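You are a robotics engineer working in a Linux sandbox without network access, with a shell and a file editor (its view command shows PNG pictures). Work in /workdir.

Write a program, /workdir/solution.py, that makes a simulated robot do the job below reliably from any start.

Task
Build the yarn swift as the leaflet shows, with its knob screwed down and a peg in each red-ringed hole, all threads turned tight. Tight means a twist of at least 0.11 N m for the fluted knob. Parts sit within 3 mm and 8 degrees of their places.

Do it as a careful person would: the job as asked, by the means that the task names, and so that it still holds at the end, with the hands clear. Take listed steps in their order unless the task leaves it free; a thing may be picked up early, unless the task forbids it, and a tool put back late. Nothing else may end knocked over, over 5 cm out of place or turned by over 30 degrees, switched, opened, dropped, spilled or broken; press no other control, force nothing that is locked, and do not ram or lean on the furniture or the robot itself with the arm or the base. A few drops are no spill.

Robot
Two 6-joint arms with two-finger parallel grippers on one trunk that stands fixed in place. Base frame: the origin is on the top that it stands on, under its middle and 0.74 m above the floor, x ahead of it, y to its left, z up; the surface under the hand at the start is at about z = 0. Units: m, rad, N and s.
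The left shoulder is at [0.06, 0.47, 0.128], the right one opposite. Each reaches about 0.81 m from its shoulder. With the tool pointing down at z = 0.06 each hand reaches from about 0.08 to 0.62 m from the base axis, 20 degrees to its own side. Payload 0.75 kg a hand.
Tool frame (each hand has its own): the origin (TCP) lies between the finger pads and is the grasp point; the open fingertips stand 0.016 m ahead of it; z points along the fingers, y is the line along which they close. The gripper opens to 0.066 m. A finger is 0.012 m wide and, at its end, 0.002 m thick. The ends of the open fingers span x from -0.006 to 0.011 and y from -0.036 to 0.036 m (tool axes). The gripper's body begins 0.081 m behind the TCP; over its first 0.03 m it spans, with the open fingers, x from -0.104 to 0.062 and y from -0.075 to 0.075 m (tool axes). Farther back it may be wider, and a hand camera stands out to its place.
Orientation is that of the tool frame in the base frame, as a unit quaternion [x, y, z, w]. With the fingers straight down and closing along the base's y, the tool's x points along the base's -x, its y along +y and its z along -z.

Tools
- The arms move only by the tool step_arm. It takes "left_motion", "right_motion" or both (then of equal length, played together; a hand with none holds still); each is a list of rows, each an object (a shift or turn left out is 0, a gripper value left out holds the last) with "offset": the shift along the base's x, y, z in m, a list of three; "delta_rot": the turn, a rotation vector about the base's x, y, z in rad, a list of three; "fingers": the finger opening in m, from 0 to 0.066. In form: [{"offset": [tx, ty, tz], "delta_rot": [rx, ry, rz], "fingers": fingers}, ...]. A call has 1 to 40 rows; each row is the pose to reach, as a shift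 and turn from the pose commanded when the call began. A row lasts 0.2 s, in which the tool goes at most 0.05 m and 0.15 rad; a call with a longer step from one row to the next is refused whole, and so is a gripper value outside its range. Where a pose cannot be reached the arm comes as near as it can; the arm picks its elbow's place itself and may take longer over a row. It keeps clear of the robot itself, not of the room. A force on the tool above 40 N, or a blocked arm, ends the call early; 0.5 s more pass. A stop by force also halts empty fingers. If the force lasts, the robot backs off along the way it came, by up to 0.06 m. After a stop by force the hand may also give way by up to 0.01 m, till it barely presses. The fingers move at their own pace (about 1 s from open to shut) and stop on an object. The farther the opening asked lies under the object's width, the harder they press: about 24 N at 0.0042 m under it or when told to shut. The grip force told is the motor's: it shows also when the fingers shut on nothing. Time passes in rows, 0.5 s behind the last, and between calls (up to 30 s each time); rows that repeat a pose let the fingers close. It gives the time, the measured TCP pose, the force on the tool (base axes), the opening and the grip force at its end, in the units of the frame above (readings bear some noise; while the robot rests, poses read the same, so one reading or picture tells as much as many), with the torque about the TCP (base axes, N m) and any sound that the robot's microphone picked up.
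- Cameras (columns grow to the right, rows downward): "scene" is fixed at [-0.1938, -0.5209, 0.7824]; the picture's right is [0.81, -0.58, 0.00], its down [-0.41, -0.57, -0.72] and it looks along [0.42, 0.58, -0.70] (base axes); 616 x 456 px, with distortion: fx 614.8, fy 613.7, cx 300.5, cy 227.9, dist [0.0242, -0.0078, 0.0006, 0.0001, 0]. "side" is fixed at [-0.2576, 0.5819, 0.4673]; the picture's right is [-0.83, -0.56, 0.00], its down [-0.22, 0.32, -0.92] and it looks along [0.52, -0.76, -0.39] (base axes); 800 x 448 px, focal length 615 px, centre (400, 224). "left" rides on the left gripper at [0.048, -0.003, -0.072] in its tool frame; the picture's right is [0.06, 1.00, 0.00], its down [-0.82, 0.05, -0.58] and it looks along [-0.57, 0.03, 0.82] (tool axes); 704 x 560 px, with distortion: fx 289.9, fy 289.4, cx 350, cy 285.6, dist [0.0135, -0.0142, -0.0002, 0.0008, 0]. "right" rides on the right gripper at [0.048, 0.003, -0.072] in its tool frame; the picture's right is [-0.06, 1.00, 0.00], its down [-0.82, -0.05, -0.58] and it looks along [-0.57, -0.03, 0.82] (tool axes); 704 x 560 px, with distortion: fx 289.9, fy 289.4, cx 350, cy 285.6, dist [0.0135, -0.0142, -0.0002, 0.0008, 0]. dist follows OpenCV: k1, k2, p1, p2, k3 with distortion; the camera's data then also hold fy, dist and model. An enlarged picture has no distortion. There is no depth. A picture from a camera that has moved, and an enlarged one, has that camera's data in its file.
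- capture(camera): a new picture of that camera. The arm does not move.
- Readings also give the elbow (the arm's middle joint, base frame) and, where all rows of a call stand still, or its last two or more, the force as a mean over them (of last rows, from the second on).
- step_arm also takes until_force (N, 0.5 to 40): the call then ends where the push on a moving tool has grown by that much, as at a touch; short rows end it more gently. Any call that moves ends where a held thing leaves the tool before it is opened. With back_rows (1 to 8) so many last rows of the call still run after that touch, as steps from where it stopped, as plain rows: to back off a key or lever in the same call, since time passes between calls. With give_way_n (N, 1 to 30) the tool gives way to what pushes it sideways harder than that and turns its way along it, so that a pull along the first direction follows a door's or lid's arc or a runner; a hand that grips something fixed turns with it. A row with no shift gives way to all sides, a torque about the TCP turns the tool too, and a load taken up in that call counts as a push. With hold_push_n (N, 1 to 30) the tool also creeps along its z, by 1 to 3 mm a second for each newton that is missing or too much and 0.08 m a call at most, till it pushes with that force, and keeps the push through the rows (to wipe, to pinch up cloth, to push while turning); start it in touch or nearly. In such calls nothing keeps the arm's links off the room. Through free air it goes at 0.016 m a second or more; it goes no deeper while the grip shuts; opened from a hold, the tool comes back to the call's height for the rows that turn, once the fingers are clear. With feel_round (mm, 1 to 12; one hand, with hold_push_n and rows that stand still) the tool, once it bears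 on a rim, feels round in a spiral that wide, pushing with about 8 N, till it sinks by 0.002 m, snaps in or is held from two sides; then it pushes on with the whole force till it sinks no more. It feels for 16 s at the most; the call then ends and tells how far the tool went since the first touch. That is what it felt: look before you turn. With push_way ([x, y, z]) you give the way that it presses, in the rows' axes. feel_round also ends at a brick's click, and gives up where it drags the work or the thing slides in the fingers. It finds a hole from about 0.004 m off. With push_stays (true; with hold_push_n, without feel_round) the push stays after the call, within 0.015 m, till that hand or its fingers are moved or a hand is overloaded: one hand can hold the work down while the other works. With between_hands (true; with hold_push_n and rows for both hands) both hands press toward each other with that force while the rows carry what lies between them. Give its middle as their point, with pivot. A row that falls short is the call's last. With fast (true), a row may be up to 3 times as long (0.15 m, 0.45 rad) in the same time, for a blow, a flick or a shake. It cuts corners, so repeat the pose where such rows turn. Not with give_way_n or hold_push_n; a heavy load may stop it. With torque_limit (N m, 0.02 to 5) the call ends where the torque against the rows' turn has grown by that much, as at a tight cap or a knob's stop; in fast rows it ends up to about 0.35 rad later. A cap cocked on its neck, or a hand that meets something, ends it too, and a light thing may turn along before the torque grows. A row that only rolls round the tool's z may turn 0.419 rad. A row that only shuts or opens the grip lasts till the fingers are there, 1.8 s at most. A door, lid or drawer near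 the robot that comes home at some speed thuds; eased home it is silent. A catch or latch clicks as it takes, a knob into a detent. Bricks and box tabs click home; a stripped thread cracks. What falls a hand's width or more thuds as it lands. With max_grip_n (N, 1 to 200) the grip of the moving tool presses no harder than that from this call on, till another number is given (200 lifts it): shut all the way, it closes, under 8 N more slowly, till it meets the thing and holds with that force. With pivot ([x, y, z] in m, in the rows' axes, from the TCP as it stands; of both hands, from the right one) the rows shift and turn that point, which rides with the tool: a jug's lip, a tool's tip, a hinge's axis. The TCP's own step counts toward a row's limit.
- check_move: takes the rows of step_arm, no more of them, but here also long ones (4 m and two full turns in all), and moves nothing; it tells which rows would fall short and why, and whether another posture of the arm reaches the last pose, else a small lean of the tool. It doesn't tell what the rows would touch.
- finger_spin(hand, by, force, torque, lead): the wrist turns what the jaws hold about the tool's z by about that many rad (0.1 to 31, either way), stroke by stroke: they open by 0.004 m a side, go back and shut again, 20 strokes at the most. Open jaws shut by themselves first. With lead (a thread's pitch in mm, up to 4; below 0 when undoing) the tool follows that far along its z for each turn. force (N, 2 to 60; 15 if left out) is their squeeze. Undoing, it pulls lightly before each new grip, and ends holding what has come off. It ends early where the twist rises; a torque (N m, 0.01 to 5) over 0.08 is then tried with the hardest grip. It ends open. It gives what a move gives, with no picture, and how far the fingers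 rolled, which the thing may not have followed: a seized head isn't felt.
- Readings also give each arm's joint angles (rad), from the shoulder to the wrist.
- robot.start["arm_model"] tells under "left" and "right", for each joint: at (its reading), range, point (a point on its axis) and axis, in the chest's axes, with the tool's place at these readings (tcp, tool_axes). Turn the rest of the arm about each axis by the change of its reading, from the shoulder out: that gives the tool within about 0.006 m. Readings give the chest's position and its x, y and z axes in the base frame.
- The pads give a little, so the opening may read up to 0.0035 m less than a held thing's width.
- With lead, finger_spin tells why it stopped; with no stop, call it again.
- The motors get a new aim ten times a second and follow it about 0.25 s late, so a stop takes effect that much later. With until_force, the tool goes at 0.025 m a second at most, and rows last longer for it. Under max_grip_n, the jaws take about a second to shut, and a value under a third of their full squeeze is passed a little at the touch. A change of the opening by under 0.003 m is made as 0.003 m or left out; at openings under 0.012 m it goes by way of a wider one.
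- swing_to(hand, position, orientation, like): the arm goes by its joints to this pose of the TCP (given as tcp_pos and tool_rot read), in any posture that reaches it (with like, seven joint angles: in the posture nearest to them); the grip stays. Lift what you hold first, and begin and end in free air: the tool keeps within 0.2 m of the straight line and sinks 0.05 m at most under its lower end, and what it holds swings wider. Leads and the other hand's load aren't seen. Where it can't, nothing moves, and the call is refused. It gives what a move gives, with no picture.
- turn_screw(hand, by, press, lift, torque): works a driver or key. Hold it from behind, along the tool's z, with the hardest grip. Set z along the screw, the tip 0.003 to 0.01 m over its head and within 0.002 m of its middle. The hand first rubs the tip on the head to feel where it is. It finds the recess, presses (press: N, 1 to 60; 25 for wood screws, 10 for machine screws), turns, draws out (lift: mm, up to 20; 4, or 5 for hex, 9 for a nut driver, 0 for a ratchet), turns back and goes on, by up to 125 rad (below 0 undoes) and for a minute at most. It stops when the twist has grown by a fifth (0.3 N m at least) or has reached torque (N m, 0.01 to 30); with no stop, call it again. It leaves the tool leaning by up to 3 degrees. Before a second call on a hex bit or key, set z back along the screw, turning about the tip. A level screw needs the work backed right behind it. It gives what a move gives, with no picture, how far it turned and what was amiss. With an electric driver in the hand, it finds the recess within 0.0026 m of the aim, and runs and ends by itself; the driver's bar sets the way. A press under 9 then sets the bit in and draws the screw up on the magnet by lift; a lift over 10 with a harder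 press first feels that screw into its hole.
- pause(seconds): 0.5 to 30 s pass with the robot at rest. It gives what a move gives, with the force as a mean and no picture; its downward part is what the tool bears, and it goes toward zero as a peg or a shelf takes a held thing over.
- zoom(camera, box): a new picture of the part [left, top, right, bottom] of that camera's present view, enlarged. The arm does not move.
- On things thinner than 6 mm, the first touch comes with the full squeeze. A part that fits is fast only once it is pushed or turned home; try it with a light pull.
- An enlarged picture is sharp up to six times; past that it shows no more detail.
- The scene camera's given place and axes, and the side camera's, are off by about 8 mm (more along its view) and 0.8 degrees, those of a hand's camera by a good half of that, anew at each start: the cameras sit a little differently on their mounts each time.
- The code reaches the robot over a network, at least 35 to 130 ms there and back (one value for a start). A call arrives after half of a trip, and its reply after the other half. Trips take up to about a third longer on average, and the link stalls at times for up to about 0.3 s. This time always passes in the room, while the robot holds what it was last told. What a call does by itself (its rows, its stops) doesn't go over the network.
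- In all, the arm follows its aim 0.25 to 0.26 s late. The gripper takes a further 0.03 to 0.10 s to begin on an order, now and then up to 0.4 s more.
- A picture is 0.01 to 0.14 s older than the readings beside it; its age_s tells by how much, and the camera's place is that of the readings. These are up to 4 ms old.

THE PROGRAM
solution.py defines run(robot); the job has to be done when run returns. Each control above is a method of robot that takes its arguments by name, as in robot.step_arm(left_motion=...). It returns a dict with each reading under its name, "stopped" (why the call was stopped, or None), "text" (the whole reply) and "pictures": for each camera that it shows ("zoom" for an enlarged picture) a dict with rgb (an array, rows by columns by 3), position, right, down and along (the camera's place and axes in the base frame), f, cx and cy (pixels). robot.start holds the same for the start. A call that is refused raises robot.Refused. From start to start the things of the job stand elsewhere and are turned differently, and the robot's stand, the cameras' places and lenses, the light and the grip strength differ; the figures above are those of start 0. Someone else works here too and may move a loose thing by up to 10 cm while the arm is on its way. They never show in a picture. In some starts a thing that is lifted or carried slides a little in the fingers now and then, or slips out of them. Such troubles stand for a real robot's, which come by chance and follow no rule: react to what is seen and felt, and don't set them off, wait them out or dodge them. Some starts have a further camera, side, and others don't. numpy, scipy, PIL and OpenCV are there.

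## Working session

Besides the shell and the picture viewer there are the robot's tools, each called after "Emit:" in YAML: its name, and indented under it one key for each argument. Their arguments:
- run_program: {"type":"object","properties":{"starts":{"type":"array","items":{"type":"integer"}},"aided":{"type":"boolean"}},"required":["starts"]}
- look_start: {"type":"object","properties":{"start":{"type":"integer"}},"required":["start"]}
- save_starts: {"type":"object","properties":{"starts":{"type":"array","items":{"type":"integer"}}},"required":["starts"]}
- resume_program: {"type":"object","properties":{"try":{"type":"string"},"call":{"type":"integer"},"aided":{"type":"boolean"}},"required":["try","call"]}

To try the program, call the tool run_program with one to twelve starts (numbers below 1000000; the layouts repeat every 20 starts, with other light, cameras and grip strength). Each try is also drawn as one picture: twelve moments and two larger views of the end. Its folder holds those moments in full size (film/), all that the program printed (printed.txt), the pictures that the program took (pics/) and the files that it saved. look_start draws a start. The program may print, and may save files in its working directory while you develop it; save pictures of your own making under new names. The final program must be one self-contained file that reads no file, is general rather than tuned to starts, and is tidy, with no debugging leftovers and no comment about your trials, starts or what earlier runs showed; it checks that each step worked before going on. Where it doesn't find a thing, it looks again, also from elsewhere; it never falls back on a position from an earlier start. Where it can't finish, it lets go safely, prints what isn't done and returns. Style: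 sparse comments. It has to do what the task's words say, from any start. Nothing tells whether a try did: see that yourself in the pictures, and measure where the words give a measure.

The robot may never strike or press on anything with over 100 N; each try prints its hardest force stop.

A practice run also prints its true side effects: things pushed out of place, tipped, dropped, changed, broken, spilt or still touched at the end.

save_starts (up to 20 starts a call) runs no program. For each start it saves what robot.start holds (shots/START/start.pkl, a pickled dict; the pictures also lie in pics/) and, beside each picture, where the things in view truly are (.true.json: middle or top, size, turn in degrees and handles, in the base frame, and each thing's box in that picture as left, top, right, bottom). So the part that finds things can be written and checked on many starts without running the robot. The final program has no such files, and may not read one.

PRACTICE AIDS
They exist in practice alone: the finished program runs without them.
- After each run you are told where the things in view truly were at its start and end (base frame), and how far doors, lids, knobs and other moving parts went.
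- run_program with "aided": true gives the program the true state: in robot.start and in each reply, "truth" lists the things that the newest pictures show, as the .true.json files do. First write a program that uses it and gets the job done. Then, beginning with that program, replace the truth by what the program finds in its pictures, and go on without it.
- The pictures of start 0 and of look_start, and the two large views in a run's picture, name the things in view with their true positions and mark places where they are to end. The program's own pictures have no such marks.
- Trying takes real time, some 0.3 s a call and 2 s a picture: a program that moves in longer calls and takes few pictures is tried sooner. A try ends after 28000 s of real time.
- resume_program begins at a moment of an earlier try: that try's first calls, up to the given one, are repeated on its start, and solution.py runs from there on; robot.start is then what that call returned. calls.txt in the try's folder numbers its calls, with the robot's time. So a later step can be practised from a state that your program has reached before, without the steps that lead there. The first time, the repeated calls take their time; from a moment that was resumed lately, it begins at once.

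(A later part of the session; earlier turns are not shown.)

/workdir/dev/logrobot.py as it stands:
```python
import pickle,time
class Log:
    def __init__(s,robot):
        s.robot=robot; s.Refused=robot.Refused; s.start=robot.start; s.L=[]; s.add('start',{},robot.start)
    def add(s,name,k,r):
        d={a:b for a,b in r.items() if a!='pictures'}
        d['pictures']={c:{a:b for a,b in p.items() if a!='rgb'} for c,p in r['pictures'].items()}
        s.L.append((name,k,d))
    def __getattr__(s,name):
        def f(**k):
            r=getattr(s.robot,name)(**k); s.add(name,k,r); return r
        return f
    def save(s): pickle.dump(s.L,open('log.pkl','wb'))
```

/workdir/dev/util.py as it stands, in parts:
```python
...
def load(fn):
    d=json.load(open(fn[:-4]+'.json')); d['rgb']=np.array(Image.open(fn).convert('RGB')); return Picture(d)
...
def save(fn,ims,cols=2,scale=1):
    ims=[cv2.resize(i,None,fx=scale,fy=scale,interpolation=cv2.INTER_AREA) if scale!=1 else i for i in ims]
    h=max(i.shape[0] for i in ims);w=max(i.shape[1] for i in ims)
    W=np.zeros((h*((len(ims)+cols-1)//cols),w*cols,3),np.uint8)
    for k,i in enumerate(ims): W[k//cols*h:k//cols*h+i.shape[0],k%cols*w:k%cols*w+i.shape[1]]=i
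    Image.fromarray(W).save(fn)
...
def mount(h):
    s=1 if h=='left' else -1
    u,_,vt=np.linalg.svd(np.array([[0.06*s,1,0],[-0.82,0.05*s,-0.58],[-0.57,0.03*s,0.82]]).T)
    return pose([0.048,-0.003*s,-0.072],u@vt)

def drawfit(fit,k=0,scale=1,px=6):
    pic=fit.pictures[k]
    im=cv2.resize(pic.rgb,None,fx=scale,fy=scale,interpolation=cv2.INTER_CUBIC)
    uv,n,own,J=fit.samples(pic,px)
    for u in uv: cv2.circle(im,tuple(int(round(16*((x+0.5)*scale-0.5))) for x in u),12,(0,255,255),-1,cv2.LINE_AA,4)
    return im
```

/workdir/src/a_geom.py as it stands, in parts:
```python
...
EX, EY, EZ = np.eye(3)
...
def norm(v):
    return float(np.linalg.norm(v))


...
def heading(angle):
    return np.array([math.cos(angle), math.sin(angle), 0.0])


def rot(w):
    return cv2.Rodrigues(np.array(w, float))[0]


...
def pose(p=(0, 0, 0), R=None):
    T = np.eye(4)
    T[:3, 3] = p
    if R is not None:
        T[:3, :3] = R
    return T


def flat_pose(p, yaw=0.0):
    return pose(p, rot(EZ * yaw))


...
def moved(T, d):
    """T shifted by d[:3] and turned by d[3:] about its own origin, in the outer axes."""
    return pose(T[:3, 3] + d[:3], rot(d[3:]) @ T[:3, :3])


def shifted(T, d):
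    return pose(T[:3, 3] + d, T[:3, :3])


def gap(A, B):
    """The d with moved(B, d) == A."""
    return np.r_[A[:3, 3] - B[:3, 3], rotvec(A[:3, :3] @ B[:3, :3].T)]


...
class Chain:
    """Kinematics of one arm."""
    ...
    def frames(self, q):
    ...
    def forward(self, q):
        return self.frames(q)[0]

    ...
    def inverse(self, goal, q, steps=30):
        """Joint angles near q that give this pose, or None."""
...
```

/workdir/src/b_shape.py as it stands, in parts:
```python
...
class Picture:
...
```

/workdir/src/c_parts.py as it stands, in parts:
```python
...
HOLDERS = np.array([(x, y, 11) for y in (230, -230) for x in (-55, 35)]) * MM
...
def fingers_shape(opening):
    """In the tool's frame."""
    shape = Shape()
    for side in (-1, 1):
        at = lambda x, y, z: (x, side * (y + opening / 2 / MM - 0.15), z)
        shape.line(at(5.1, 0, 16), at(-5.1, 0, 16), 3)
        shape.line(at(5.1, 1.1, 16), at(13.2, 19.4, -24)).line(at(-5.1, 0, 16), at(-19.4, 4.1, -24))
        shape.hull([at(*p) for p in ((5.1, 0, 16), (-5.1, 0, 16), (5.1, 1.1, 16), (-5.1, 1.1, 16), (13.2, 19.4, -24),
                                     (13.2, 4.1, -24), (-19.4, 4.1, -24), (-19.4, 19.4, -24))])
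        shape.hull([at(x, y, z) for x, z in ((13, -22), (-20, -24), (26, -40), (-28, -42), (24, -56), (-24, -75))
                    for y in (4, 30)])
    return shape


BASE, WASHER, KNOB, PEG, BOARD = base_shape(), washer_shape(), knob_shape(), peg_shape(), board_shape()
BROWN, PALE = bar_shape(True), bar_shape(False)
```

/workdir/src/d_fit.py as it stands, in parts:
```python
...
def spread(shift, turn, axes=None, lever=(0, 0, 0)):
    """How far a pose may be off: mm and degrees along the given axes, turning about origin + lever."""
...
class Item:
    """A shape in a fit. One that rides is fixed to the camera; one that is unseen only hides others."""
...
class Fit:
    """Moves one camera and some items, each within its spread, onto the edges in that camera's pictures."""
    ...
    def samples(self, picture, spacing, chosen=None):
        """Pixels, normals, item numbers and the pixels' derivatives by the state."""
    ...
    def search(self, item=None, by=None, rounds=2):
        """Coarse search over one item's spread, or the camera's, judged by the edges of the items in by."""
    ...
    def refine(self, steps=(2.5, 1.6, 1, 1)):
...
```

```bash
cd /workdir; sed -i 's/at = lambda x, y, z: (x, side/at = lambda x, y, z: (x + 3, side/' src/c_parts.py; cat >> dev/util.py <<'E'
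def world0():
    it=[(BASE,flat_pose([0.25,0,0.009])),(WASHER,flat_pose([0.2471,0.1041,0.009])),(BROWN,flat_pose([0.135,0,0.009],-90*DEG)),
        (PALE,flat_pose([0.3602,-0.0423,0.009],93*DEG+0.0045)),(KNOB,flat_pose([0.2847,-0.1565,0.009])),(BOARD,flat_pose([0.26,0,0]))]
    return it+[(PEG,flat_pose(np.array([0.26,0,0])+h)) for h in HOLDERS]
MOUNT=pickle.load(open('/workdir/dev/mount.pkl','rb')) if os.path.exists('/workdir/dev/mount.pkl') else None
def truemount(start,h):
    d=pickle.load(open(f'/workdir/shots/{start}/start.pkl','rb')); pic=Picture(d['pictures'][h]); pic.pose=MOUNT[h]
    return Fit([pic],[Item(fingers_shape(d[h+'_gripper_width']),np.eye(4))],spread(4,0.35)).search().refine().camera
E
cat > dev/id3.py <<'E'
from util import *
import time
L=pickle.load(open('runs/004_start0/log.pkl','rb'))
fs=sorted(glob.glob('runs/004_start0/pics/*.png'))[4:]
k=0;ims=[];out=[]
for kind,kw,r in L:
    if 'left_tcp_pos' in r: last=r
    if kind!='pic': continue
    h=kw['h']; pic=load(fs[k]);k+=1
    ch=Chain(L[0][2]['arm_model'][h],np.array([0,0,0.128]))
    tm=truemount(0,h); read=pic.given@inv(MOUNT[h]); pic.pose=read@tm
    t0=time.time()
    items=[Item(s,T) for s,T in world0()]+[Item(fingers_shape(0.066),read,rides=True,unseen=True)]
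    f=Fit([pic],items,spread(5,2.5,lever=-read[:3,2]*0.06)).search().refine()
    true=f.camera@inv(tm)
    qj=np.array(last[h+'_joint angles'])[ch.JOINTS]; q=ch.inverse(read,qj); qt=ch.inverse(true,q)
    g=gap(true,read)
    print(h,np.round(q,2),'|',np.round(g[:3]*1000,1),np.round(g[3:]/DEG,2),'| dq',np.round((qt-q)*1000,0),'sup %.2f'%(sum(i.seen for i in items)/len(f.samples(pic,5)[0])),'%.2fs'%(time.time()-t0))
    out.append((h,q,read,true))
    ims.append(drawfit(f))
save('/tmp/m1.png',ims[2:14:2],3,0.75)
pickle.dump(out,open('dev/id3.pkl','wb'))
E
python3 dev/id3.py
```

```text
left [1.1  0.59 0.75 0.   1.82 1.1 ] | [-0.4 -6.8 -0.1] [-0.08 -2.4  -0.71] | dq [ 21.  12. -20. -38. -12.   0.] sup 0.95 0.38s
left [1.1  0.53 1.06 0.   1.56 1.1 ] | [ 0.3 -6.2  0.1] [-0.2  -2.38 -1.38] | dq [ 19.   5.  -9. -36. -18.  -4.] sup 0.95 0.38s
left [ 1.19  0.53  1.12 -0.01  1.48  1.18] | [-0.4 -7.   0.1] [-0.34 -2.48 -1.54] | dq [ 21.   8. -13. -38. -16.  -3.] sup 0.91 0.61s
left [ 1.19  0.53  1.11 -0.02  1.5   2.  ] | [-0.3 -7.6 -0. ] [-0.43 -2.61 -1.56] | dq [ 22.   9. -13. -40. -19.  -2.] sup 0.90 0.37s
left [ 1.19  0.55  1.1  -0.02  1.5   2.77] | [ 0.2 -7.4  0.2] [-0.52 -2.86 -1.57] | dq [ 22.   6. -10. -44. -23.  -1.] sup 0.90 0.37s
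left [1.19 0.58 1.04 0.02 1.56 0.4 ] | [ 0.1 -6.6 -0.3] [-0.01 -2.42 -1.39] | dq [ 20.  14. -23. -39.  -6.  -2.] sup 0.95 0.63s
left [ 1.18  0.57  1.09  0.02  1.5  -0.39] | [ 0.3 -6.7 -0.3] [ 0.22 -2.61 -1.48] | dq [ 22.  15. -26. -44.  -3.  -0.] sup 0.94 0.59s
left [ 1.09  0.19  1.53  0.01  1.41 -0.48] | [ 1.7 -6.1  0.3] [ 0.45 -2.64 -1.65] | dq [ 24.  11. -16. -45.  -9.   2.] sup 0.91 0.37s
left [ 0.96 -0.1   1.76  0.    1.47 -0.62] | [ 3.  -4.6  0.5] [ 0.9  -2.58 -1.53] | dq [ 28.   9. -11. -46. -10.   6.] sup 0.92 0.35s
left [ 1.34  0.06  1.65 -0.01  1.44  0.33] | [ 1.3 -6.9 -0.1] [-0.3  -2.35 -1.67] | dq [ 21.  13. -16. -39. -12.  -2.] sup 0.93 0.36s
left [ 0.91  0.29  1.36  0.02  1.5  -0.65] | [ 1.9 -5.   0.2] [ 1.01 -2.66 -1.41] | dq [ 25.   8. -13. -48.  -9.   4.] sup 0.94 0.33s
left [ 1.18  0.2   1.64 -0.07  0.92  0.21] | [-1.7 -7.1  1.5] [ 0.14 -2.53 -2.06] | dq [ 23.   9. -12. -43. -11.  -1.] sup 0.92 0.32s
left [ 1.19  0.19  1.65 -0.09  0.93  1.24] | [-1.9 -7.5  1.8] [-0.22 -2.48 -2.13] | dq [ 22.   7.  -9. -39. -18.  -4.] sup 0.91 0.32s
left [1.19 0.53 1.11 0.   1.5  1.2 ] | [-0.4 -6.8 -0.3] [-0.46 -2.51 -1.49] | dq [ 21.   6.  -9. -38. -21.  -3.] sup 0.89 0.30s
right [ 1.1   0.59  0.74 -0.01  1.82  1.1 ] | [-2.3 -3.9  1.4] [0.05 1.76 2.59] | dq [-10.  -9.  11.  27.  11. -49.] sup 0.93 0.30s
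right [ 1.1   0.56  1.04 -0.01  1.56  1.1 ] | [-1.9 -3.3  1.4] [0.09 1.89 2.09] | dq [-11.  -5.   4.  29.  15. -48.] sup 0.95 0.44s
right [ 1.18  0.55  1.1  -0.    1.49  1.18] | [-1.8 -3.4  1.1] [-0.17  1.78  2.  ] | dq [-10.  -4.   3.  27.  16. -47.] sup 0.88 0.31s
right [ 1.19  0.55  1.09 -0.03  1.51  2.  ] | [-1.4 -2.6  1.1] [-0.08  1.99  2.02] | dq [-12.  -1.  -2.  31.  17. -49.] sup 0.90 0.34s
right [ 1.19  0.56  1.08 -0.03  1.51  2.77] | [-1.2 -2.7  1.4] [0.1  1.86 2.03] | dq [-12.  -5.   3.  30.  12. -49.] sup 0.92 0.35s
right [1.18 0.6  1.02 0.02 1.57 0.39] | [-1.  -3.9  1.8] [-0.08  1.86  2.04] | dq [-12.  -5.   4.  27.  17. -48.] sup 0.87 0.34s
right [ 1.18  0.58  1.08  0.01  1.5  -0.4 ] | [-0.4 -4.   1.6] [-0.13  1.71  1.93] | dq [-12.  -5.   3.  25.  16. -48.] sup 0.87 0.41s
right [ 1.09  0.21  1.51  0.    1.42 -0.48] | [-1.3 -3.1  1.3] [-0.    1.62  1.89] | dq [-13.  -3.  -0.  25.  17. -49.] sup 0.89 0.52s
right [ 0.95 -0.09  1.75  0.    1.47 -0.61] | [-2.  -2.3  1.4] [0.23 1.62 1.94] | dq [-15.  -1.  -3.  25.  18. -51.] sup 0.86 0.37s
right [ 1.34  0.06  1.65 -0.02  1.44  0.33] | [-2. -4.  1.] [-0.51  1.76  1.95] | dq [-12.  -4.   2.  27.  18. -50.] sup 0.89 0.49s
right [ 0.91  0.3   1.33  0.01  1.52 -0.65] | [-1.1 -3.   1.2] [0.35 1.64 2.02] | dq [-14.  -1.  -2.  26.  17. -50.] sup 0.89 0.40s
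right [ 1.18  0.2   1.64 -0.05  0.91  0.19] | [-0.3 -4.5 -0.1] [-0.68  0.79  1.45] | dq [-12.  -5.   4.  27.  17. -49.] sup 0.90 0.34s
right [ 1.18  0.2   1.65 -0.07  0.93  1.22] | [-0.4 -4.  -0.2] [-0.67  0.99  1.53] | dq [-13.  -4.   1.  31.  18. -52.] sup 0.91 0.33s
right [ 1.18  0.54  1.09 -0.    1.49  1.2 ] | [-1.7 -3.6  1.1] [-0.17  1.68  2.04] | dq [-10.  -5.   5.  27.  15. -47.] sup 0.89 0.49s
```

View /tmp/m1.png

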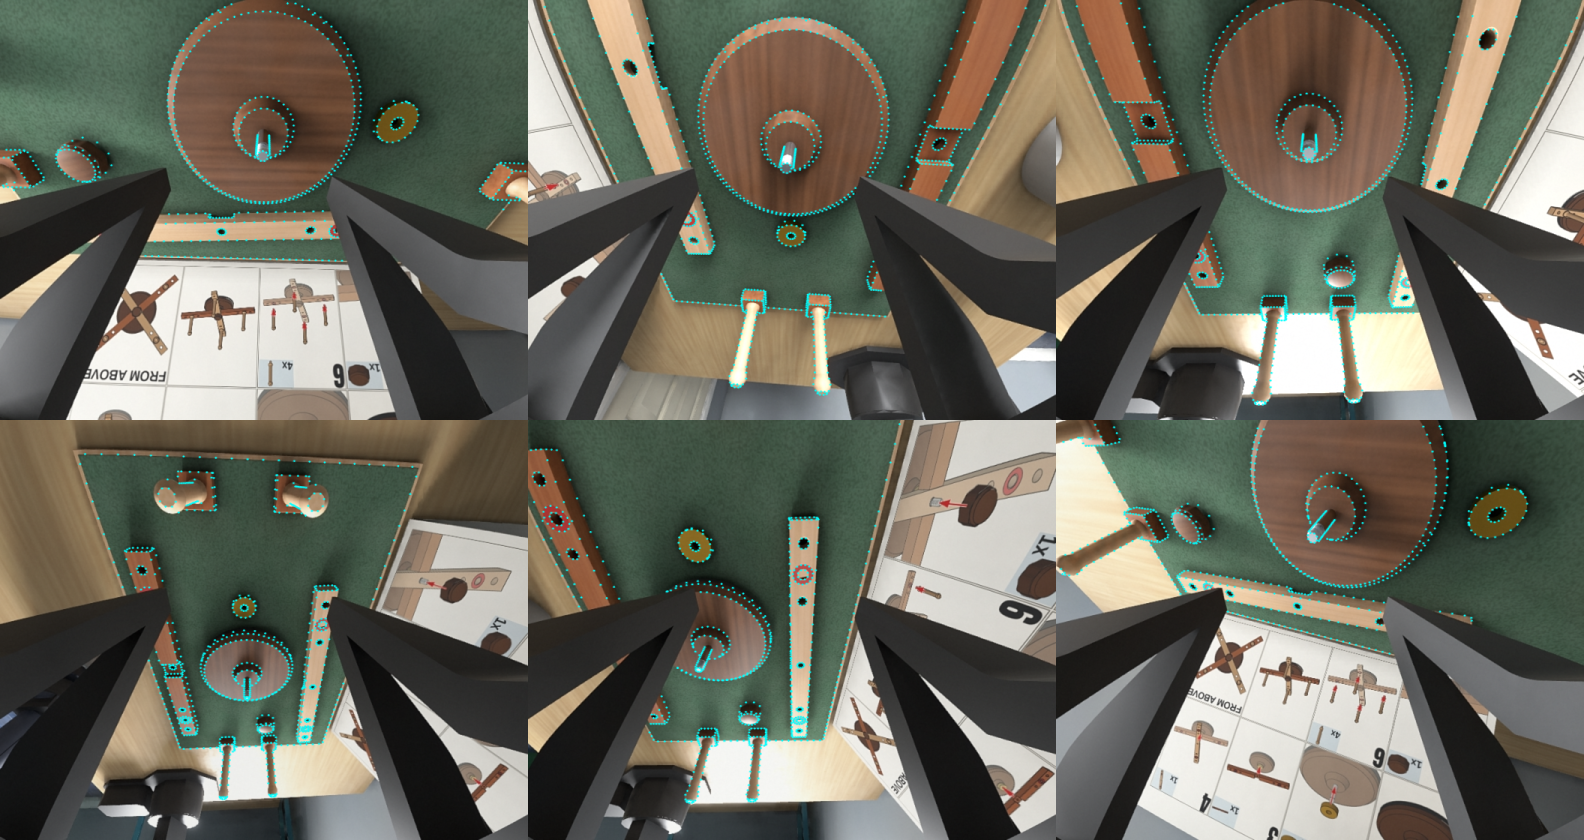

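```bash
cd /workdir; cat > solution.py <<'E'
import sys; sys.path[:0]=['/workdir/src','/workdir/dev']
from b_shape import *
from logrobot import Log
np.set_printoptions(precision=1,suppress=True,linewidth=200)
def rd(r,h): return pose(r[h+'_tcp_pos'],Rotation.from_quat(r[h+'_tool_rot']).as_matrix())
def run(robot):
    robot=Log(robot)
    h='left'
    DOWN=np.diag([-1.,1,-1]); rng=np.random.default_rng(0)
    st={}
    def step(ds):
        st['r']=robot.step_arm(left_motion=[{'offset':list(d[:3]),'delta_rot':list(d[3:])} for d in ds]); return rd(st['r'],h)
    def line(d,n): return [d*i/n for i in range(1,n+1)]
    up=np.r_[0,0,1.,0,0,0]
    st['r']=robot.swing_to(hand=h,position=[0.33,0.05,0.16],orientation=[0,1,0,0],like=robot.start[h+'_joint angles'])
    cur=rd(st['r'],h)
    def dither(d,a,n):
        pat=np.array([[1,1,1,0,0,0],[-1,-1,-1,0,0,0],[1,-1,1,0,0,0],[-1,1,-1,0,0,0]])*1.0
        return [d+a*(1-i/n)*pat[i%4] for i in range(n)]+[d]
    def zdither(d,a,n):
        return [d+a*(1-i/n)*up*(-1)**i for i in range(n)]+[d]
    S={'plain':lambda d:[d],'slow':lambda d:line(d,4),'hop8':lambda d:[d+up*0.008]+[d+up*0.008*(1-i/4) for i in range(1,5)],
       'hop15':lambda d:[d+up*0.015]+[d+up*0.015*(1-i/3) for i in range(1,4)],
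       'dith3':lambda d:dither(d,0.003,8),'zdith6':lambda d:zdither(d,0.006,8)}
    for name,f in S.items():
        E=[];D=[]
        for trial in range(6):
            goal=pose(np.array([0.33,0.05,0.14])+rng.uniform(-1,1,3)*[0.03,0.03,0.0],DOWN)
            cur=step(line(gap(shifted(goal,[0,0,0.02]),cur),4))
            cur=step(line(gap(goal,cur),4))
            e=[gap(cur,goal)]
            for k in range(5):
                cur=step(f(gap(goal,cur)*(1 if k<2 else 0.7))); e.append(gap(cur,goal))
            a=cur; cur=step(line(-up*0.008,8)); D.append(gap(cur,a))
            E.append(e)
        E=np.array(E)*1000
        print(name,'lateral rms by iteration',np.sqrt((E[:,:,:2]**2).sum(2).mean(0)),'z',np.sqrt((E[:,:,2]**2).mean(0)),'rot mrad',np.sqrt((E[:,:,3:]**2).sum(2).mean(0)))
        print('   descent',np.array(D)[:,:3].T*1000)
    robot.save()
E
```

```text
(no output)
```

Emit:
run_program:
  starts: [0]

```text
start 0: the program ran to its end; ended at 476 s after 289 calls; force stops 0; side effects: none; picture: runs/007_start0/film.png
truly, at the start (base frame, m): swift base middle [0.25, 0.0, 0.044], turned -90.0 degrees; thick bearing washer middle [0.247, 0.104, 0.013], turned 97.0 degrees; brown swift arm middle [0.135, 0.0, 0.017], turned -90.0 degrees; pale swift arm middle [0.36, -0.042, 0.017], turned 93.0 degrees; skein peg middle [0.295, -0.23, 0.063], turned -90.0 degrees; skein peg middle [0.295, 0.23, 0.063], turned -90.0 degrees; skein peg middle [0.205, -0.23, 0.063], turned -90.0 degrees; skein peg middle [0.205, 0.23, 0.063], turned -90.0 degrees; fluted knob middle [0.285, -0.157, 0.02], turned 104.0 degrees; green felt board middle [0.26, 0.0, 0.013], turned -90.0 degrees; swift leaflet middle [0.53, 0.0, 0.133], turned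 -90.0 degrees
truly, at the end (base frame, m): swift base middle [0.25, 0.0, 0.044], turned -90.0 degrees; thick bearing washer middle [0.247, 0.104, 0.013], turned 97.0 degrees; brown swift arm middle [0.135, 0.0, 0.017], turned -90.0 degrees; pale swift arm middle [0.36, -0.042, 0.017], turned 93.0 degrees; skein peg middle [0.295, -0.23, 0.063], turned -90.0 degrees; skein peg middle [0.295, 0.23, 0.063], turned -90.0 degrees; skein peg middle [0.205, -0.23, 0.063], turned -90.0 degrees; skein peg middle [0.205, 0.23, 0.063], turned -90.0 degrees; fluted knob middle [0.285, -0.157, 0.02], turned 104.0 degrees; green felt board middle [0.26, 0.0, 0.013], turned -90.0 degrees; swift leaflet middle [0.53, 0.0, 0.133], turned -90.0 degrees
plain lateral rms by iteration [2.  1.3 1.2 1.2 1.4 1.4] z [3.9 1.6 2.4 2.5 2.5 2.7] rot mrad [10.   5.8  7.5  8.3  9.2  8.6]
   descent [[ 1.   0.9  0.9  1.2  0.3  1.6]
 [-1.7 -1.6 -1.9 -1.8 -0.5 -1.8]
 [-2.6 -5.2 -2.  -3.4 -6.5 -4.5]]
slow lateral rms by iteration [2.6 0.9 1.8 1.2 1.1 0.7] z [4.4 5.3 4.8 3.7 3.1 2.3] rot mrad [ 8.8 10.8 12.1  8.8  9.9  8.6]
   descent [[ 0.3  1.3  0.7  0.5  0.2  1.3]
 [-0.5 -2.2 -1.4 -0.9 -0.5 -1.2]
 [-5.  -3.8 -2.2 -5.6 -5.4 -5.8]]
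hop8 lateral rms by iteration [2.1 1.4 0.8 1.2 1.  1. ] z [4.  1.8 2.6 2.5 1.7 2.3] rot mrad [10.2  8.6  7.3  6.3  6.4  5.4]
   descent [[ 0.2 -0.2 -0.1 -0.2  0.  -0.2]
 [ 0.   0.5  0.3 -0.1  0.2  0.4]
 [-6.3 -7.9 -7.5 -7.9 -8.6 -6.5]]
hop15 lateral rms by iteration [2.5 0.8 1.1 0.8 1.1 1.1] z [4.3 3.3 3.3 3.7 2.9 2.6] rot mrad [10.2  8.6  7.   8.4  8.5  6.6]
   descent [[ -0.7  -0.7  -0.1  -0.4   0.3   0.5]
 [  0.8   0.9   0.2   0.5  -0.3  -0.3]
 [-10.2 -11.6  -9.2  -7.4  -8.5  -5. ]]
dith3 lateral rms by iteration [2.7 2.4 1.3 0.9 0.9 1.1] z [4.6 7.1 3.  2.9 2.2 2.4] rot mrad [ 9.3 13.6  7.7  6.4  4.8  5.4]
   descent [[ 0.6  1.   0.2  0.3  0.8  0.7]
 [-0.9 -1.5 -0.6 -0.7 -1.5 -1.5]
 [-4.5 -3.9 -5.2 -5.7 -3.1 -5.9]]
zdith6 lateral rms by iteration [2.  1.5 1.2 1.1 0.9 1. ] z [3.6 3.1 2.3 3.1 2.5 2.6] rot mrad [7.9 7.5 5.5 6.5 7.9 7.8]
   descent [[ 0.5 -0.2  0.9  0.   0.8  0.6]
 [-0.7 -0.4 -1.6 -0.3 -0.9 -0.9]
 [-5.6 -3.1 -5.  -6.5 -4.4 -5.7]]
```

```bash
cd /workdir; cat runs/007_start0/printed.txt
```

```text
plain lateral rms by iteration [2.  1.3 1.2 1.2 1.4 1.4] z [3.9 1.6 2.4 2.5 2.5 2.7] rot mrad [10.   5.8  7.5  8.3  9.2  8.6]
   descent [[ 1.   0.9  0.9  1.2  0.3  1.6]
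 [-1.7 -1.6 -1.9 -1.8 -0.5 -1.8]
 [-2.6 -5.2 -2.  -3.4 -6.5 -4.5]]
slow lateral rms by iteration [2.6 0.9 1.8 1.2 1.1 0.7] z [4.4 5.3 4.8 3.7 3.1 2.3] rot mrad [ 8.8 10.8 12.1  8.8  9.9  8.6]
   descent [[ 0.3  1.3  0.7  0.5  0.2  1.3]
 [-0.5 -2.2 -1.4 -0.9 -0.5 -1.2]
 [-5.  -3.8 -2.2 -5.6 -5.4 -5.8]]
hop8 lateral rms by iteration [2.1 1.4 0.8 1.2 1.  1. ] z [4.  1.8 2.6 2.5 1.7 2.3] rot mrad [10.2  8.6  7.3  6.3  6.4  5.4]
   descent [[ 0.2 -0.2 -0.1 -0.2  0.  -0.2]
 [ 0.   0.5  0.3 -0.1  0.2  0.4]
 [-6.3 -7.9 -7.5 -7.9 -8.6 -6.5]]
hop15 lateral rms by iteration [2.5 0.8 1.1 0.8 1.1 1.1] z [4.3 3.3 3.3 3.7 2.9 2.6] rot mrad [10.2  8.6  7.   8.4  8.5  6.6]
   descent [[ -0.7  -0.7  -0.1  -0.4   0.3   0.5]
 [  0.8   0.9   0.2   0.5  -0.3  -0.3]
 [-10.2 -11.6  -9.2  -7.4  -8.5  -5. ]]
dith3 lateral rms by iteration [2.7 2.4 1.3 0.9 0.9 1.1] z [4.6 7.1 3.  2.9 2.2 2.4] rot mrad [ 9.3 13.6  7.7  6.4  4.8  5.4]
   descent [[ 0.6  1.   0.2  0.3  0.8  0.7]
 [-0.9 -1.5 -0.6 -0.7 -1.5 -1.5]
 [-4.5 -3.9 -5.2 -5.7 -3.1 -5.9]]
zdith6 lateral rms by iteration [2.  1.5 1.2 1.1 0.9 1. ] z [3.6 3.1 2.3 3.1 2.5 2.6] rot mrad [7.9 7.5 5.5 6.5 7.9 7.8]
   descent [[ 0.5 -0.2  0.9  0.   0.8  0.6]
 [-0.7 -0.4 -1.6 -0.3 -0.9 -0.9]
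 [-5.6 -3.1 -5.  -6.5 -4.4 -5.7]]
```

```bash
cd /workdir; cat > solution.py <<'E'
import sys; sys.path[:0]=['/workdir/src','/workdir/dev']
from b_shape import *
from logrobot import Log
def run(robot):
    robot=Log(robot)
    DOWN=np.diag([-1.,1,-1]); rng=np.random.default_rng(1)
    cmd={};ch={};q={}
    for h,s in (('left',1),('right',-1)):
        p=[0.3,0.38*s,0.25]
        r=robot.swing_to(hand=h,position=p,orientation=[0,1,0,0],like=robot.start[h+'_joint angles'])
        cmd[h]=pose(p,DOWN); ch[h]=Chain(robot.start['arm_model'][h],np.array([0,0,0.128]))
        q[h]=ch[h].inverse(cmd[h],np.array(r[h+'_joint angles'])[Chain.JOINTS])
    for k in range(30):
        new={}
        for h,s in (('left',1),('right',-1)):
            while True:
                az=rng.uniform(-0.4,0.1)*s; d=rng.uniform(0.22,0.55)
                p=np.array([0.06,0.47*s,rng.uniform(0.1,0.25)])+d*heading(az)
                if p[0]>0.52: p[1]=np.sign(s)*max(abs(p[1]),0.45)
                if abs(p[1])<0.38: p[2]=max(p[2],0.2)
                if p[0]>0.55: continue
                t=rng.uniform(-0.2,0.4); 
                R=rot(t*np.array([math.sin(az),-math.cos(az),0]))@rot(rng.normal(size=3)*[0.1,0.1,0])@rot(EZ*rng.uniform(-0.8,0.8))@DOWN
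                qq=ch[h].inverse(pose(p,R),q[h])
                if qq is not None and qq[2]>0.4: break
            new[h]=qq
        n=max(int(max(norm(gap(ch[h].forward(new[h]),cmd[h])[:3])/0.03,norm(gap(ch[h].forward(new[h]),cmd[h])[3:])/0.1))+2 for h in new)
        kw={}
        for h in new:
            ds=[gap(ch[h].forward(q[h]+(new[h]-q[h])*(1-(1-i/n)**1.3)),cmd[h]) for i in range(1,n+1)]
            kw[h+'_motion']=[{'offset':list(d[:3]),'delta_rot':list(d[3:])} for d in ds]
            q[h]=new[h];cmd[h]=ch[h].forward(q[h])
        r=robot.step_arm(**kw)
        if r['stopped']: print(r['stopped']); break
    robot.save()
E
cat > dev/id4.py <<'E'
from util import *
for run in sys.argv[1:]:
  L=pickle.load(open(run+'/log.pkl','rb'))
  for h in('left','right'):
    ch=Chain(L[0][2]['arm_model'][h],np.array([0,0,0.128]));Q=[];C=[];G=[]
    for kind,k,r in L[1:]:
        if kind=='swing_to' and k['hand']==h: cmd=pose(k['position'],Rotation.from_quat(k['orientation']).as_matrix())
        elif kind=='step_arm':
            row=k[h+'_motion'][-1]; cmd=moved(cmd,np.r_[row['offset'],row['delta_rot']])
        else: continue
        qj=np.array(r[h+'_joint angles'])[ch.JOINTS]; qr=ch.inverse(rd(r,h),qj)
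        Q.append(qr);C.append(ch.inverse(cmd,qj))
        T,pts,ax=ch.frames(qr); G.append([np.cross(ax[j],pts[4]-pts[j])[2] if j<3 else np.cross(ax[j],T[:3,3]-pts[j])[2] for j in range(6)])
    Q,C,G=map(np.array,(Q,C,G)); s=''
    for j in range(6):
        d=np.diff(C[:,j]); ok=np.abs(d)>0.03; y=(C-Q)[1:,j][ok]*1000
        A=np.c_[G[1:,j],np.sign(d)][ok]
        if j==0: A[:,0]=0
        x=np.linalg.lstsq(A,y,rcond=None)[0]; s+=' | g%5.1f f%5.1f r%4.1f'%(x[0],x[1],(y-A@x).std())
    print(run[-9:],h[0],s)
E
```

```text
(no output)
```

Emit:
run_program:
  starts: [0,2,8,13]
  aided: true

```text
start 0: the program ran to its end; ended at 15 s after 7 calls; force stops 1, the hardest at 45 N; side effects: none; picture: runs/008_start0/film.png
truly, at the start (base frame, m): swift base middle [0.25, 0.0, 0.044], turned -90.0 degrees; thick bearing washer middle [0.247, 0.104, 0.013], turned 97.0 degrees; brown swift arm middle [0.135, 0.0, 0.017], turned -90.0 degrees; pale swift arm middle [0.36, -0.042, 0.017], turned 93.0 degrees; skein peg middle [0.295, -0.23, 0.063], turned -90.0 degrees; skein peg middle [0.295, 0.23, 0.063], turned -90.0 degrees; skein peg middle [0.205, -0.23, 0.063], turned -90.0 degrees; skein peg middle [0.205, 0.23, 0.063], turned -90.0 degrees; fluted knob middle [0.285, -0.157, 0.02], turned 104.0 degrees; green felt board middle [0.26, 0.0, 0.013], turned -90.0 degrees; swift leaflet middle [0.53, 0.0, 0.133], turned -90.0 degrees
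truly, at the end (base frame, m): swift base middle [0.25, 0.0, 0.044], turned -90.0 degrees; thick bearing washer middle [0.247, 0.104, 0.013], turned 97.0 degrees; brown swift arm middle [0.135, 0.0, 0.017], turned -90.0 degrees; pale swift arm middle [0.36, -0.042, 0.017], turned 93.0 degrees; skein peg middle [0.295, -0.23, 0.063], turned -90.0 degrees; skein peg middle [0.295, 0.23, 0.063], turned -90.0 degrees; skein peg middle [0.205, -0.23, 0.063], turned -90.0 degrees; skein peg middle [0.205, 0.23, 0.063], turned -90.0 degrees; fluted knob middle [0.285, -0.157, 0.02], turned 104.0 degrees; swift leaflet middle [0.53, 0.0, 0.133], turned -90.0 degrees; green felt board middle [0.26, 0.0, 0.013], turned -90.0 degrees
stopped in row 10 (left hand): the force on the tool passed its limit at 45 N (the readings are from after the stop); the commanded pose is now the measured one

start 2: the program ran to its end; ended at 83 s after 32 calls; force stops 0; side effects: none; picture: runs/008_start2/film.png
truly, at the start (base frame, m): swift base middle [0.35, 0.0, 0.044], turned -90.0 degrees; thick bearing washer middle [0.345, 0.183, 0.013], turned -17.0 degrees; brown swift arm middle [0.235, 0.0, 0.017], turned -90.0 degrees; pale swift arm middle [0.475, 0.0, 0.017], turned -90.0 degrees; skein peg middle [0.395, -0.23, 0.063], turned -90.0 degrees; skein peg middle [0.395, 0.23, 0.063], turned -90.0 degrees; skein peg middle [0.305, -0.23, 0.063], turned -90.0 degrees; skein peg middle [0.305, 0.23, 0.063], turned -90.0 degrees; fluted knob middle [0.39, -0.108, 0.02], turned -112.0 degrees; green felt board middle [0.36, 0.0, 0.013], turned -90.0 degrees; swift leaflet middle [0.63, 0.0, 0.133], turned -90.0 degrees
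truly, at the end (base frame, m): swift base middle [0.35, 0.0, 0.044], turned -90.0 degrees; thick bearing washer middle [0.345, 0.183, 0.013], turned -17.0 degrees; brown swift arm middle [0.235, 0.0, 0.017], turned -90.0 degrees; pale swift arm middle [0.475, 0.0, 0.017], turned -90.0 degrees; skein peg middle [0.395, -0.23, 0.063], turned -90.0 degrees; skein peg middle [0.395, 0.23, 0.063], turned -90.0 degrees; skein peg middle [0.305, -0.23, 0.063], turned -90.0 degrees; skein peg middle [0.305, 0.23, 0.063], turned -90.0 degrees; fluted knob middle [0.39, -0.108, 0.02], turned -112.0 degrees; door lever middle [0.772, 0.712, 0.281], turned to -0.0 degrees (shut 0.0, open 40.0); green felt board middle [0.36, 0.0, 0.013], turned -90.0 degrees
truly, parts that move: door lever turns from 0 (shut) to 40 (open) degrees: -0 at the start, -0 to -0 on the way, -0 at the end

start 8: the program ran to its end; ended at 15 s after 7 calls; force stops 1, the hardest at 40 N; side effects: none; picture: runs/008_start8/film.png
truly, at the start (base frame, m): swift base middle [0.246, 0.028, 0.044], turned 104.0 degrees; thick bearing washer middle [0.248, 0.26, 0.013], turned -105.0 degrees; brown swift arm middle [0.135, 0.05, 0.017], turned -90.0 degrees; pale swift arm middle [0.375, 0.05, 0.017], turned -90.0 degrees; skein peg middle [0.295, -0.18, 0.063], turned -90.0 degrees; skein peg middle [0.295, 0.28, 0.063], turned -90.0 degrees; skein peg middle [0.205, -0.18, 0.063], turned -90.0 degrees; skein peg middle [0.205, 0.28, 0.063], turned -90.0 degrees; fluted knob middle [0.25, -0.1, 0.02], turned -90.0 degrees; swift leaflet middle [0.53, 0.05, 0.133], turned -90.0 degrees; green felt board middle [0.26, 0.05, 0.013], turned -90.0 degrees
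truly, at the end (base frame, m): swift base middle [0.246, 0.028, 0.044], turned 104.0 degrees; thick bearing washer middle [0.248, 0.26, 0.013], turned -105.0 degrees; brown swift arm middle [0.135, 0.05, 0.017], turned -90.0 degrees; pale swift arm middle [0.375, 0.05, 0.017], turned -90.0 degrees; skein peg middle [0.295, -0.18, 0.063], turned -90.0 degrees; skein peg middle [0.295, 0.28, 0.063], turned -90.0 degrees; skein peg middle [0.205, -0.18, 0.063], turned -90.0 degrees; skein peg middle [0.205, 0.28, 0.063], turned -90.0 degrees; fluted knob middle [0.25, -0.1, 0.02], turned -90.0 degrees; door lever middle [0.672, 0.761, 0.281], turned to -0.0 degrees (shut 0.0, open 40.0); swift leaflet middle [0.53, 0.05, 0.133], turned -90.0 degrees
truly, parts that move: door lever turns from 0 (shut) to 40 (open) degrees: -0 at the start, -0 to -0 on the way, -0 at the end
stopped in row 10 (left hand): the force on the tool passed its limit at 40 N (the readings are from after the stop); the commanded pose is now the measured one

start 13: the program ran to its end; ended at 82 s after 32 calls; force stops 0; side effects: none; picture: runs/008_start13/film.png
truly, at the start (base frame, m): swift base middle [0.346, -0.023, 0.044], turned 7.0 degrees; thick bearing washer middle [0.412, 0.146, 0.013], turned -151.0 degrees; brown swift arm middle [0.235, 0.0, 0.017], turned -90.0 degrees; pale swift arm middle [0.475, 0.0, 0.017], turned -90.0 degrees; skein peg middle [0.395, -0.23, 0.063], turned -90.0 degrees; skein peg middle [0.395, 0.23, 0.063], turned -90.0 degrees; skein peg middle [0.305, -0.23, 0.063], turned -90.0 degrees; skein peg middle [0.305, 0.23, 0.063], turned -90.0 degrees; fluted knob middle [0.359, -0.145, 0.02], turned 158.0 degrees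; green felt board middle [0.36, 0.0, 0.013], turned -90.0 degrees; swift leaflet middle [0.63, -0.02, 0.133], turned -90.0 degrees
truly, at the end (base frame, m): swift base middle [0.346, -0.023, 0.044], turned 7.0 degrees; thick bearing washer middle [0.412, 0.146, 0.013], turned -151.0 degrees; brown swift arm middle [0.235, 0.0, 0.017], turned -90.0 degrees; pale swift arm middle [0.475, 0.0, 0.017], turned -90.0 degrees; skein peg middle [0.395, -0.23, 0.063], turned -90.0 degrees; skein peg middle [0.395, 0.23, 0.063], turned -90.0 degrees; skein peg middle [0.305, -0.23, 0.063], turned -90.0 degrees; skein peg middle [0.305, 0.23, 0.063], turned -90.0 degrees; fluted knob middle [0.359, -0.145, 0.02], turned 158.0 degrees; green felt board middle [0.36, 0.0, 0.013], turned -90.0 degrees
```

```bash
cd /workdir; ls runs; python3 dev/id4.py $(ls -d runs/* | tail -4)
```

```text
002_start0
003_start0
004_start0
005_start0
006_start0
007_start0
008_start0
008_start13
008_start2
008_start8
08_start0 l  | g  0.0 f  4.5 r 0.6 | g-32.2 f  4.8 r25.6 | g 79.3 f 23.2 r29.8 | g 20.5 f  2.9 r 1.4 | g  0.5 f -0.2 r 4.0 | g-1088753.5 f 13.2 r 8.2
08_start0 r  | g  0.0 f  4.9 r 4.3 | g 37.0 f 10.5 r 4.5 | g 47.9 f 17.5 r22.7 | g-77.6 f  5.8 r 1.5 | g-201.5 f 13.6 r 6.2 | g479244.0 f 15.2 r20.2
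8_start13 l  | g  0.0 f  5.3 r 1.7 | g 35.5 f  8.6 r 3.0 | g 33.5 f  9.2 r 2.7 | g 63.9 f  2.0 r 2.1 | g 19.1 f  2.6 r 2.5 | g-34765.5 f  6.5 r 3.1
8_start13 r  | g  0.0 f  5.2 r 1.8 | g 34.7 f  7.6 r 3.0 | g 33.6 f  8.7 r 2.4 | g 45.8 f  2.5 r 1.7 | g 63.7 f  2.0 r 2.8 | g79199.1 f  6.8 r 3.4
08_start2 l  | g  0.0 f  4.3 r 2.6 | g 34.0 f  8.9 r 3.4 | g 35.4 f  9.2 r 3.1 | g 43.9 f  2.4 r 2.8 | g 28.6 f  2.8 r 2.9 | g108032.9 f  6.5 r 3.7
08_start2 r  | g  0.0 f  7.4 r 2.8 | g 31.5 f  8.5 r 3.1 | g 39.6 f  9.1 r 4.0 | g 67.8 f  2.7 r 2.9 | g 14.4 f  2.7 r 3.1 | g-50969.7 f  5.8 r 3.7
08_start8 l  | g  0.0 f  5.4 r 5.7 | g-79.3 f  6.0 r43.9 | g140.8 f 41.1 r67.3 | g 78.0 f  3.0 r 3.1 | g296.7 f 15.9 r22.0 | g-1254761.7 f 29.3 r23.0
08_start8 r  | g  0.0 f  9.1 r 5.7 | g 20.8 f 12.4 r12.3 | g 96.9 f 25.4 r45.9 | g-360.2 f 12.5 r 6.5 | g-573.7 f 23.2 r11.8 | g1922052.7 f 19.2 r44.9
```

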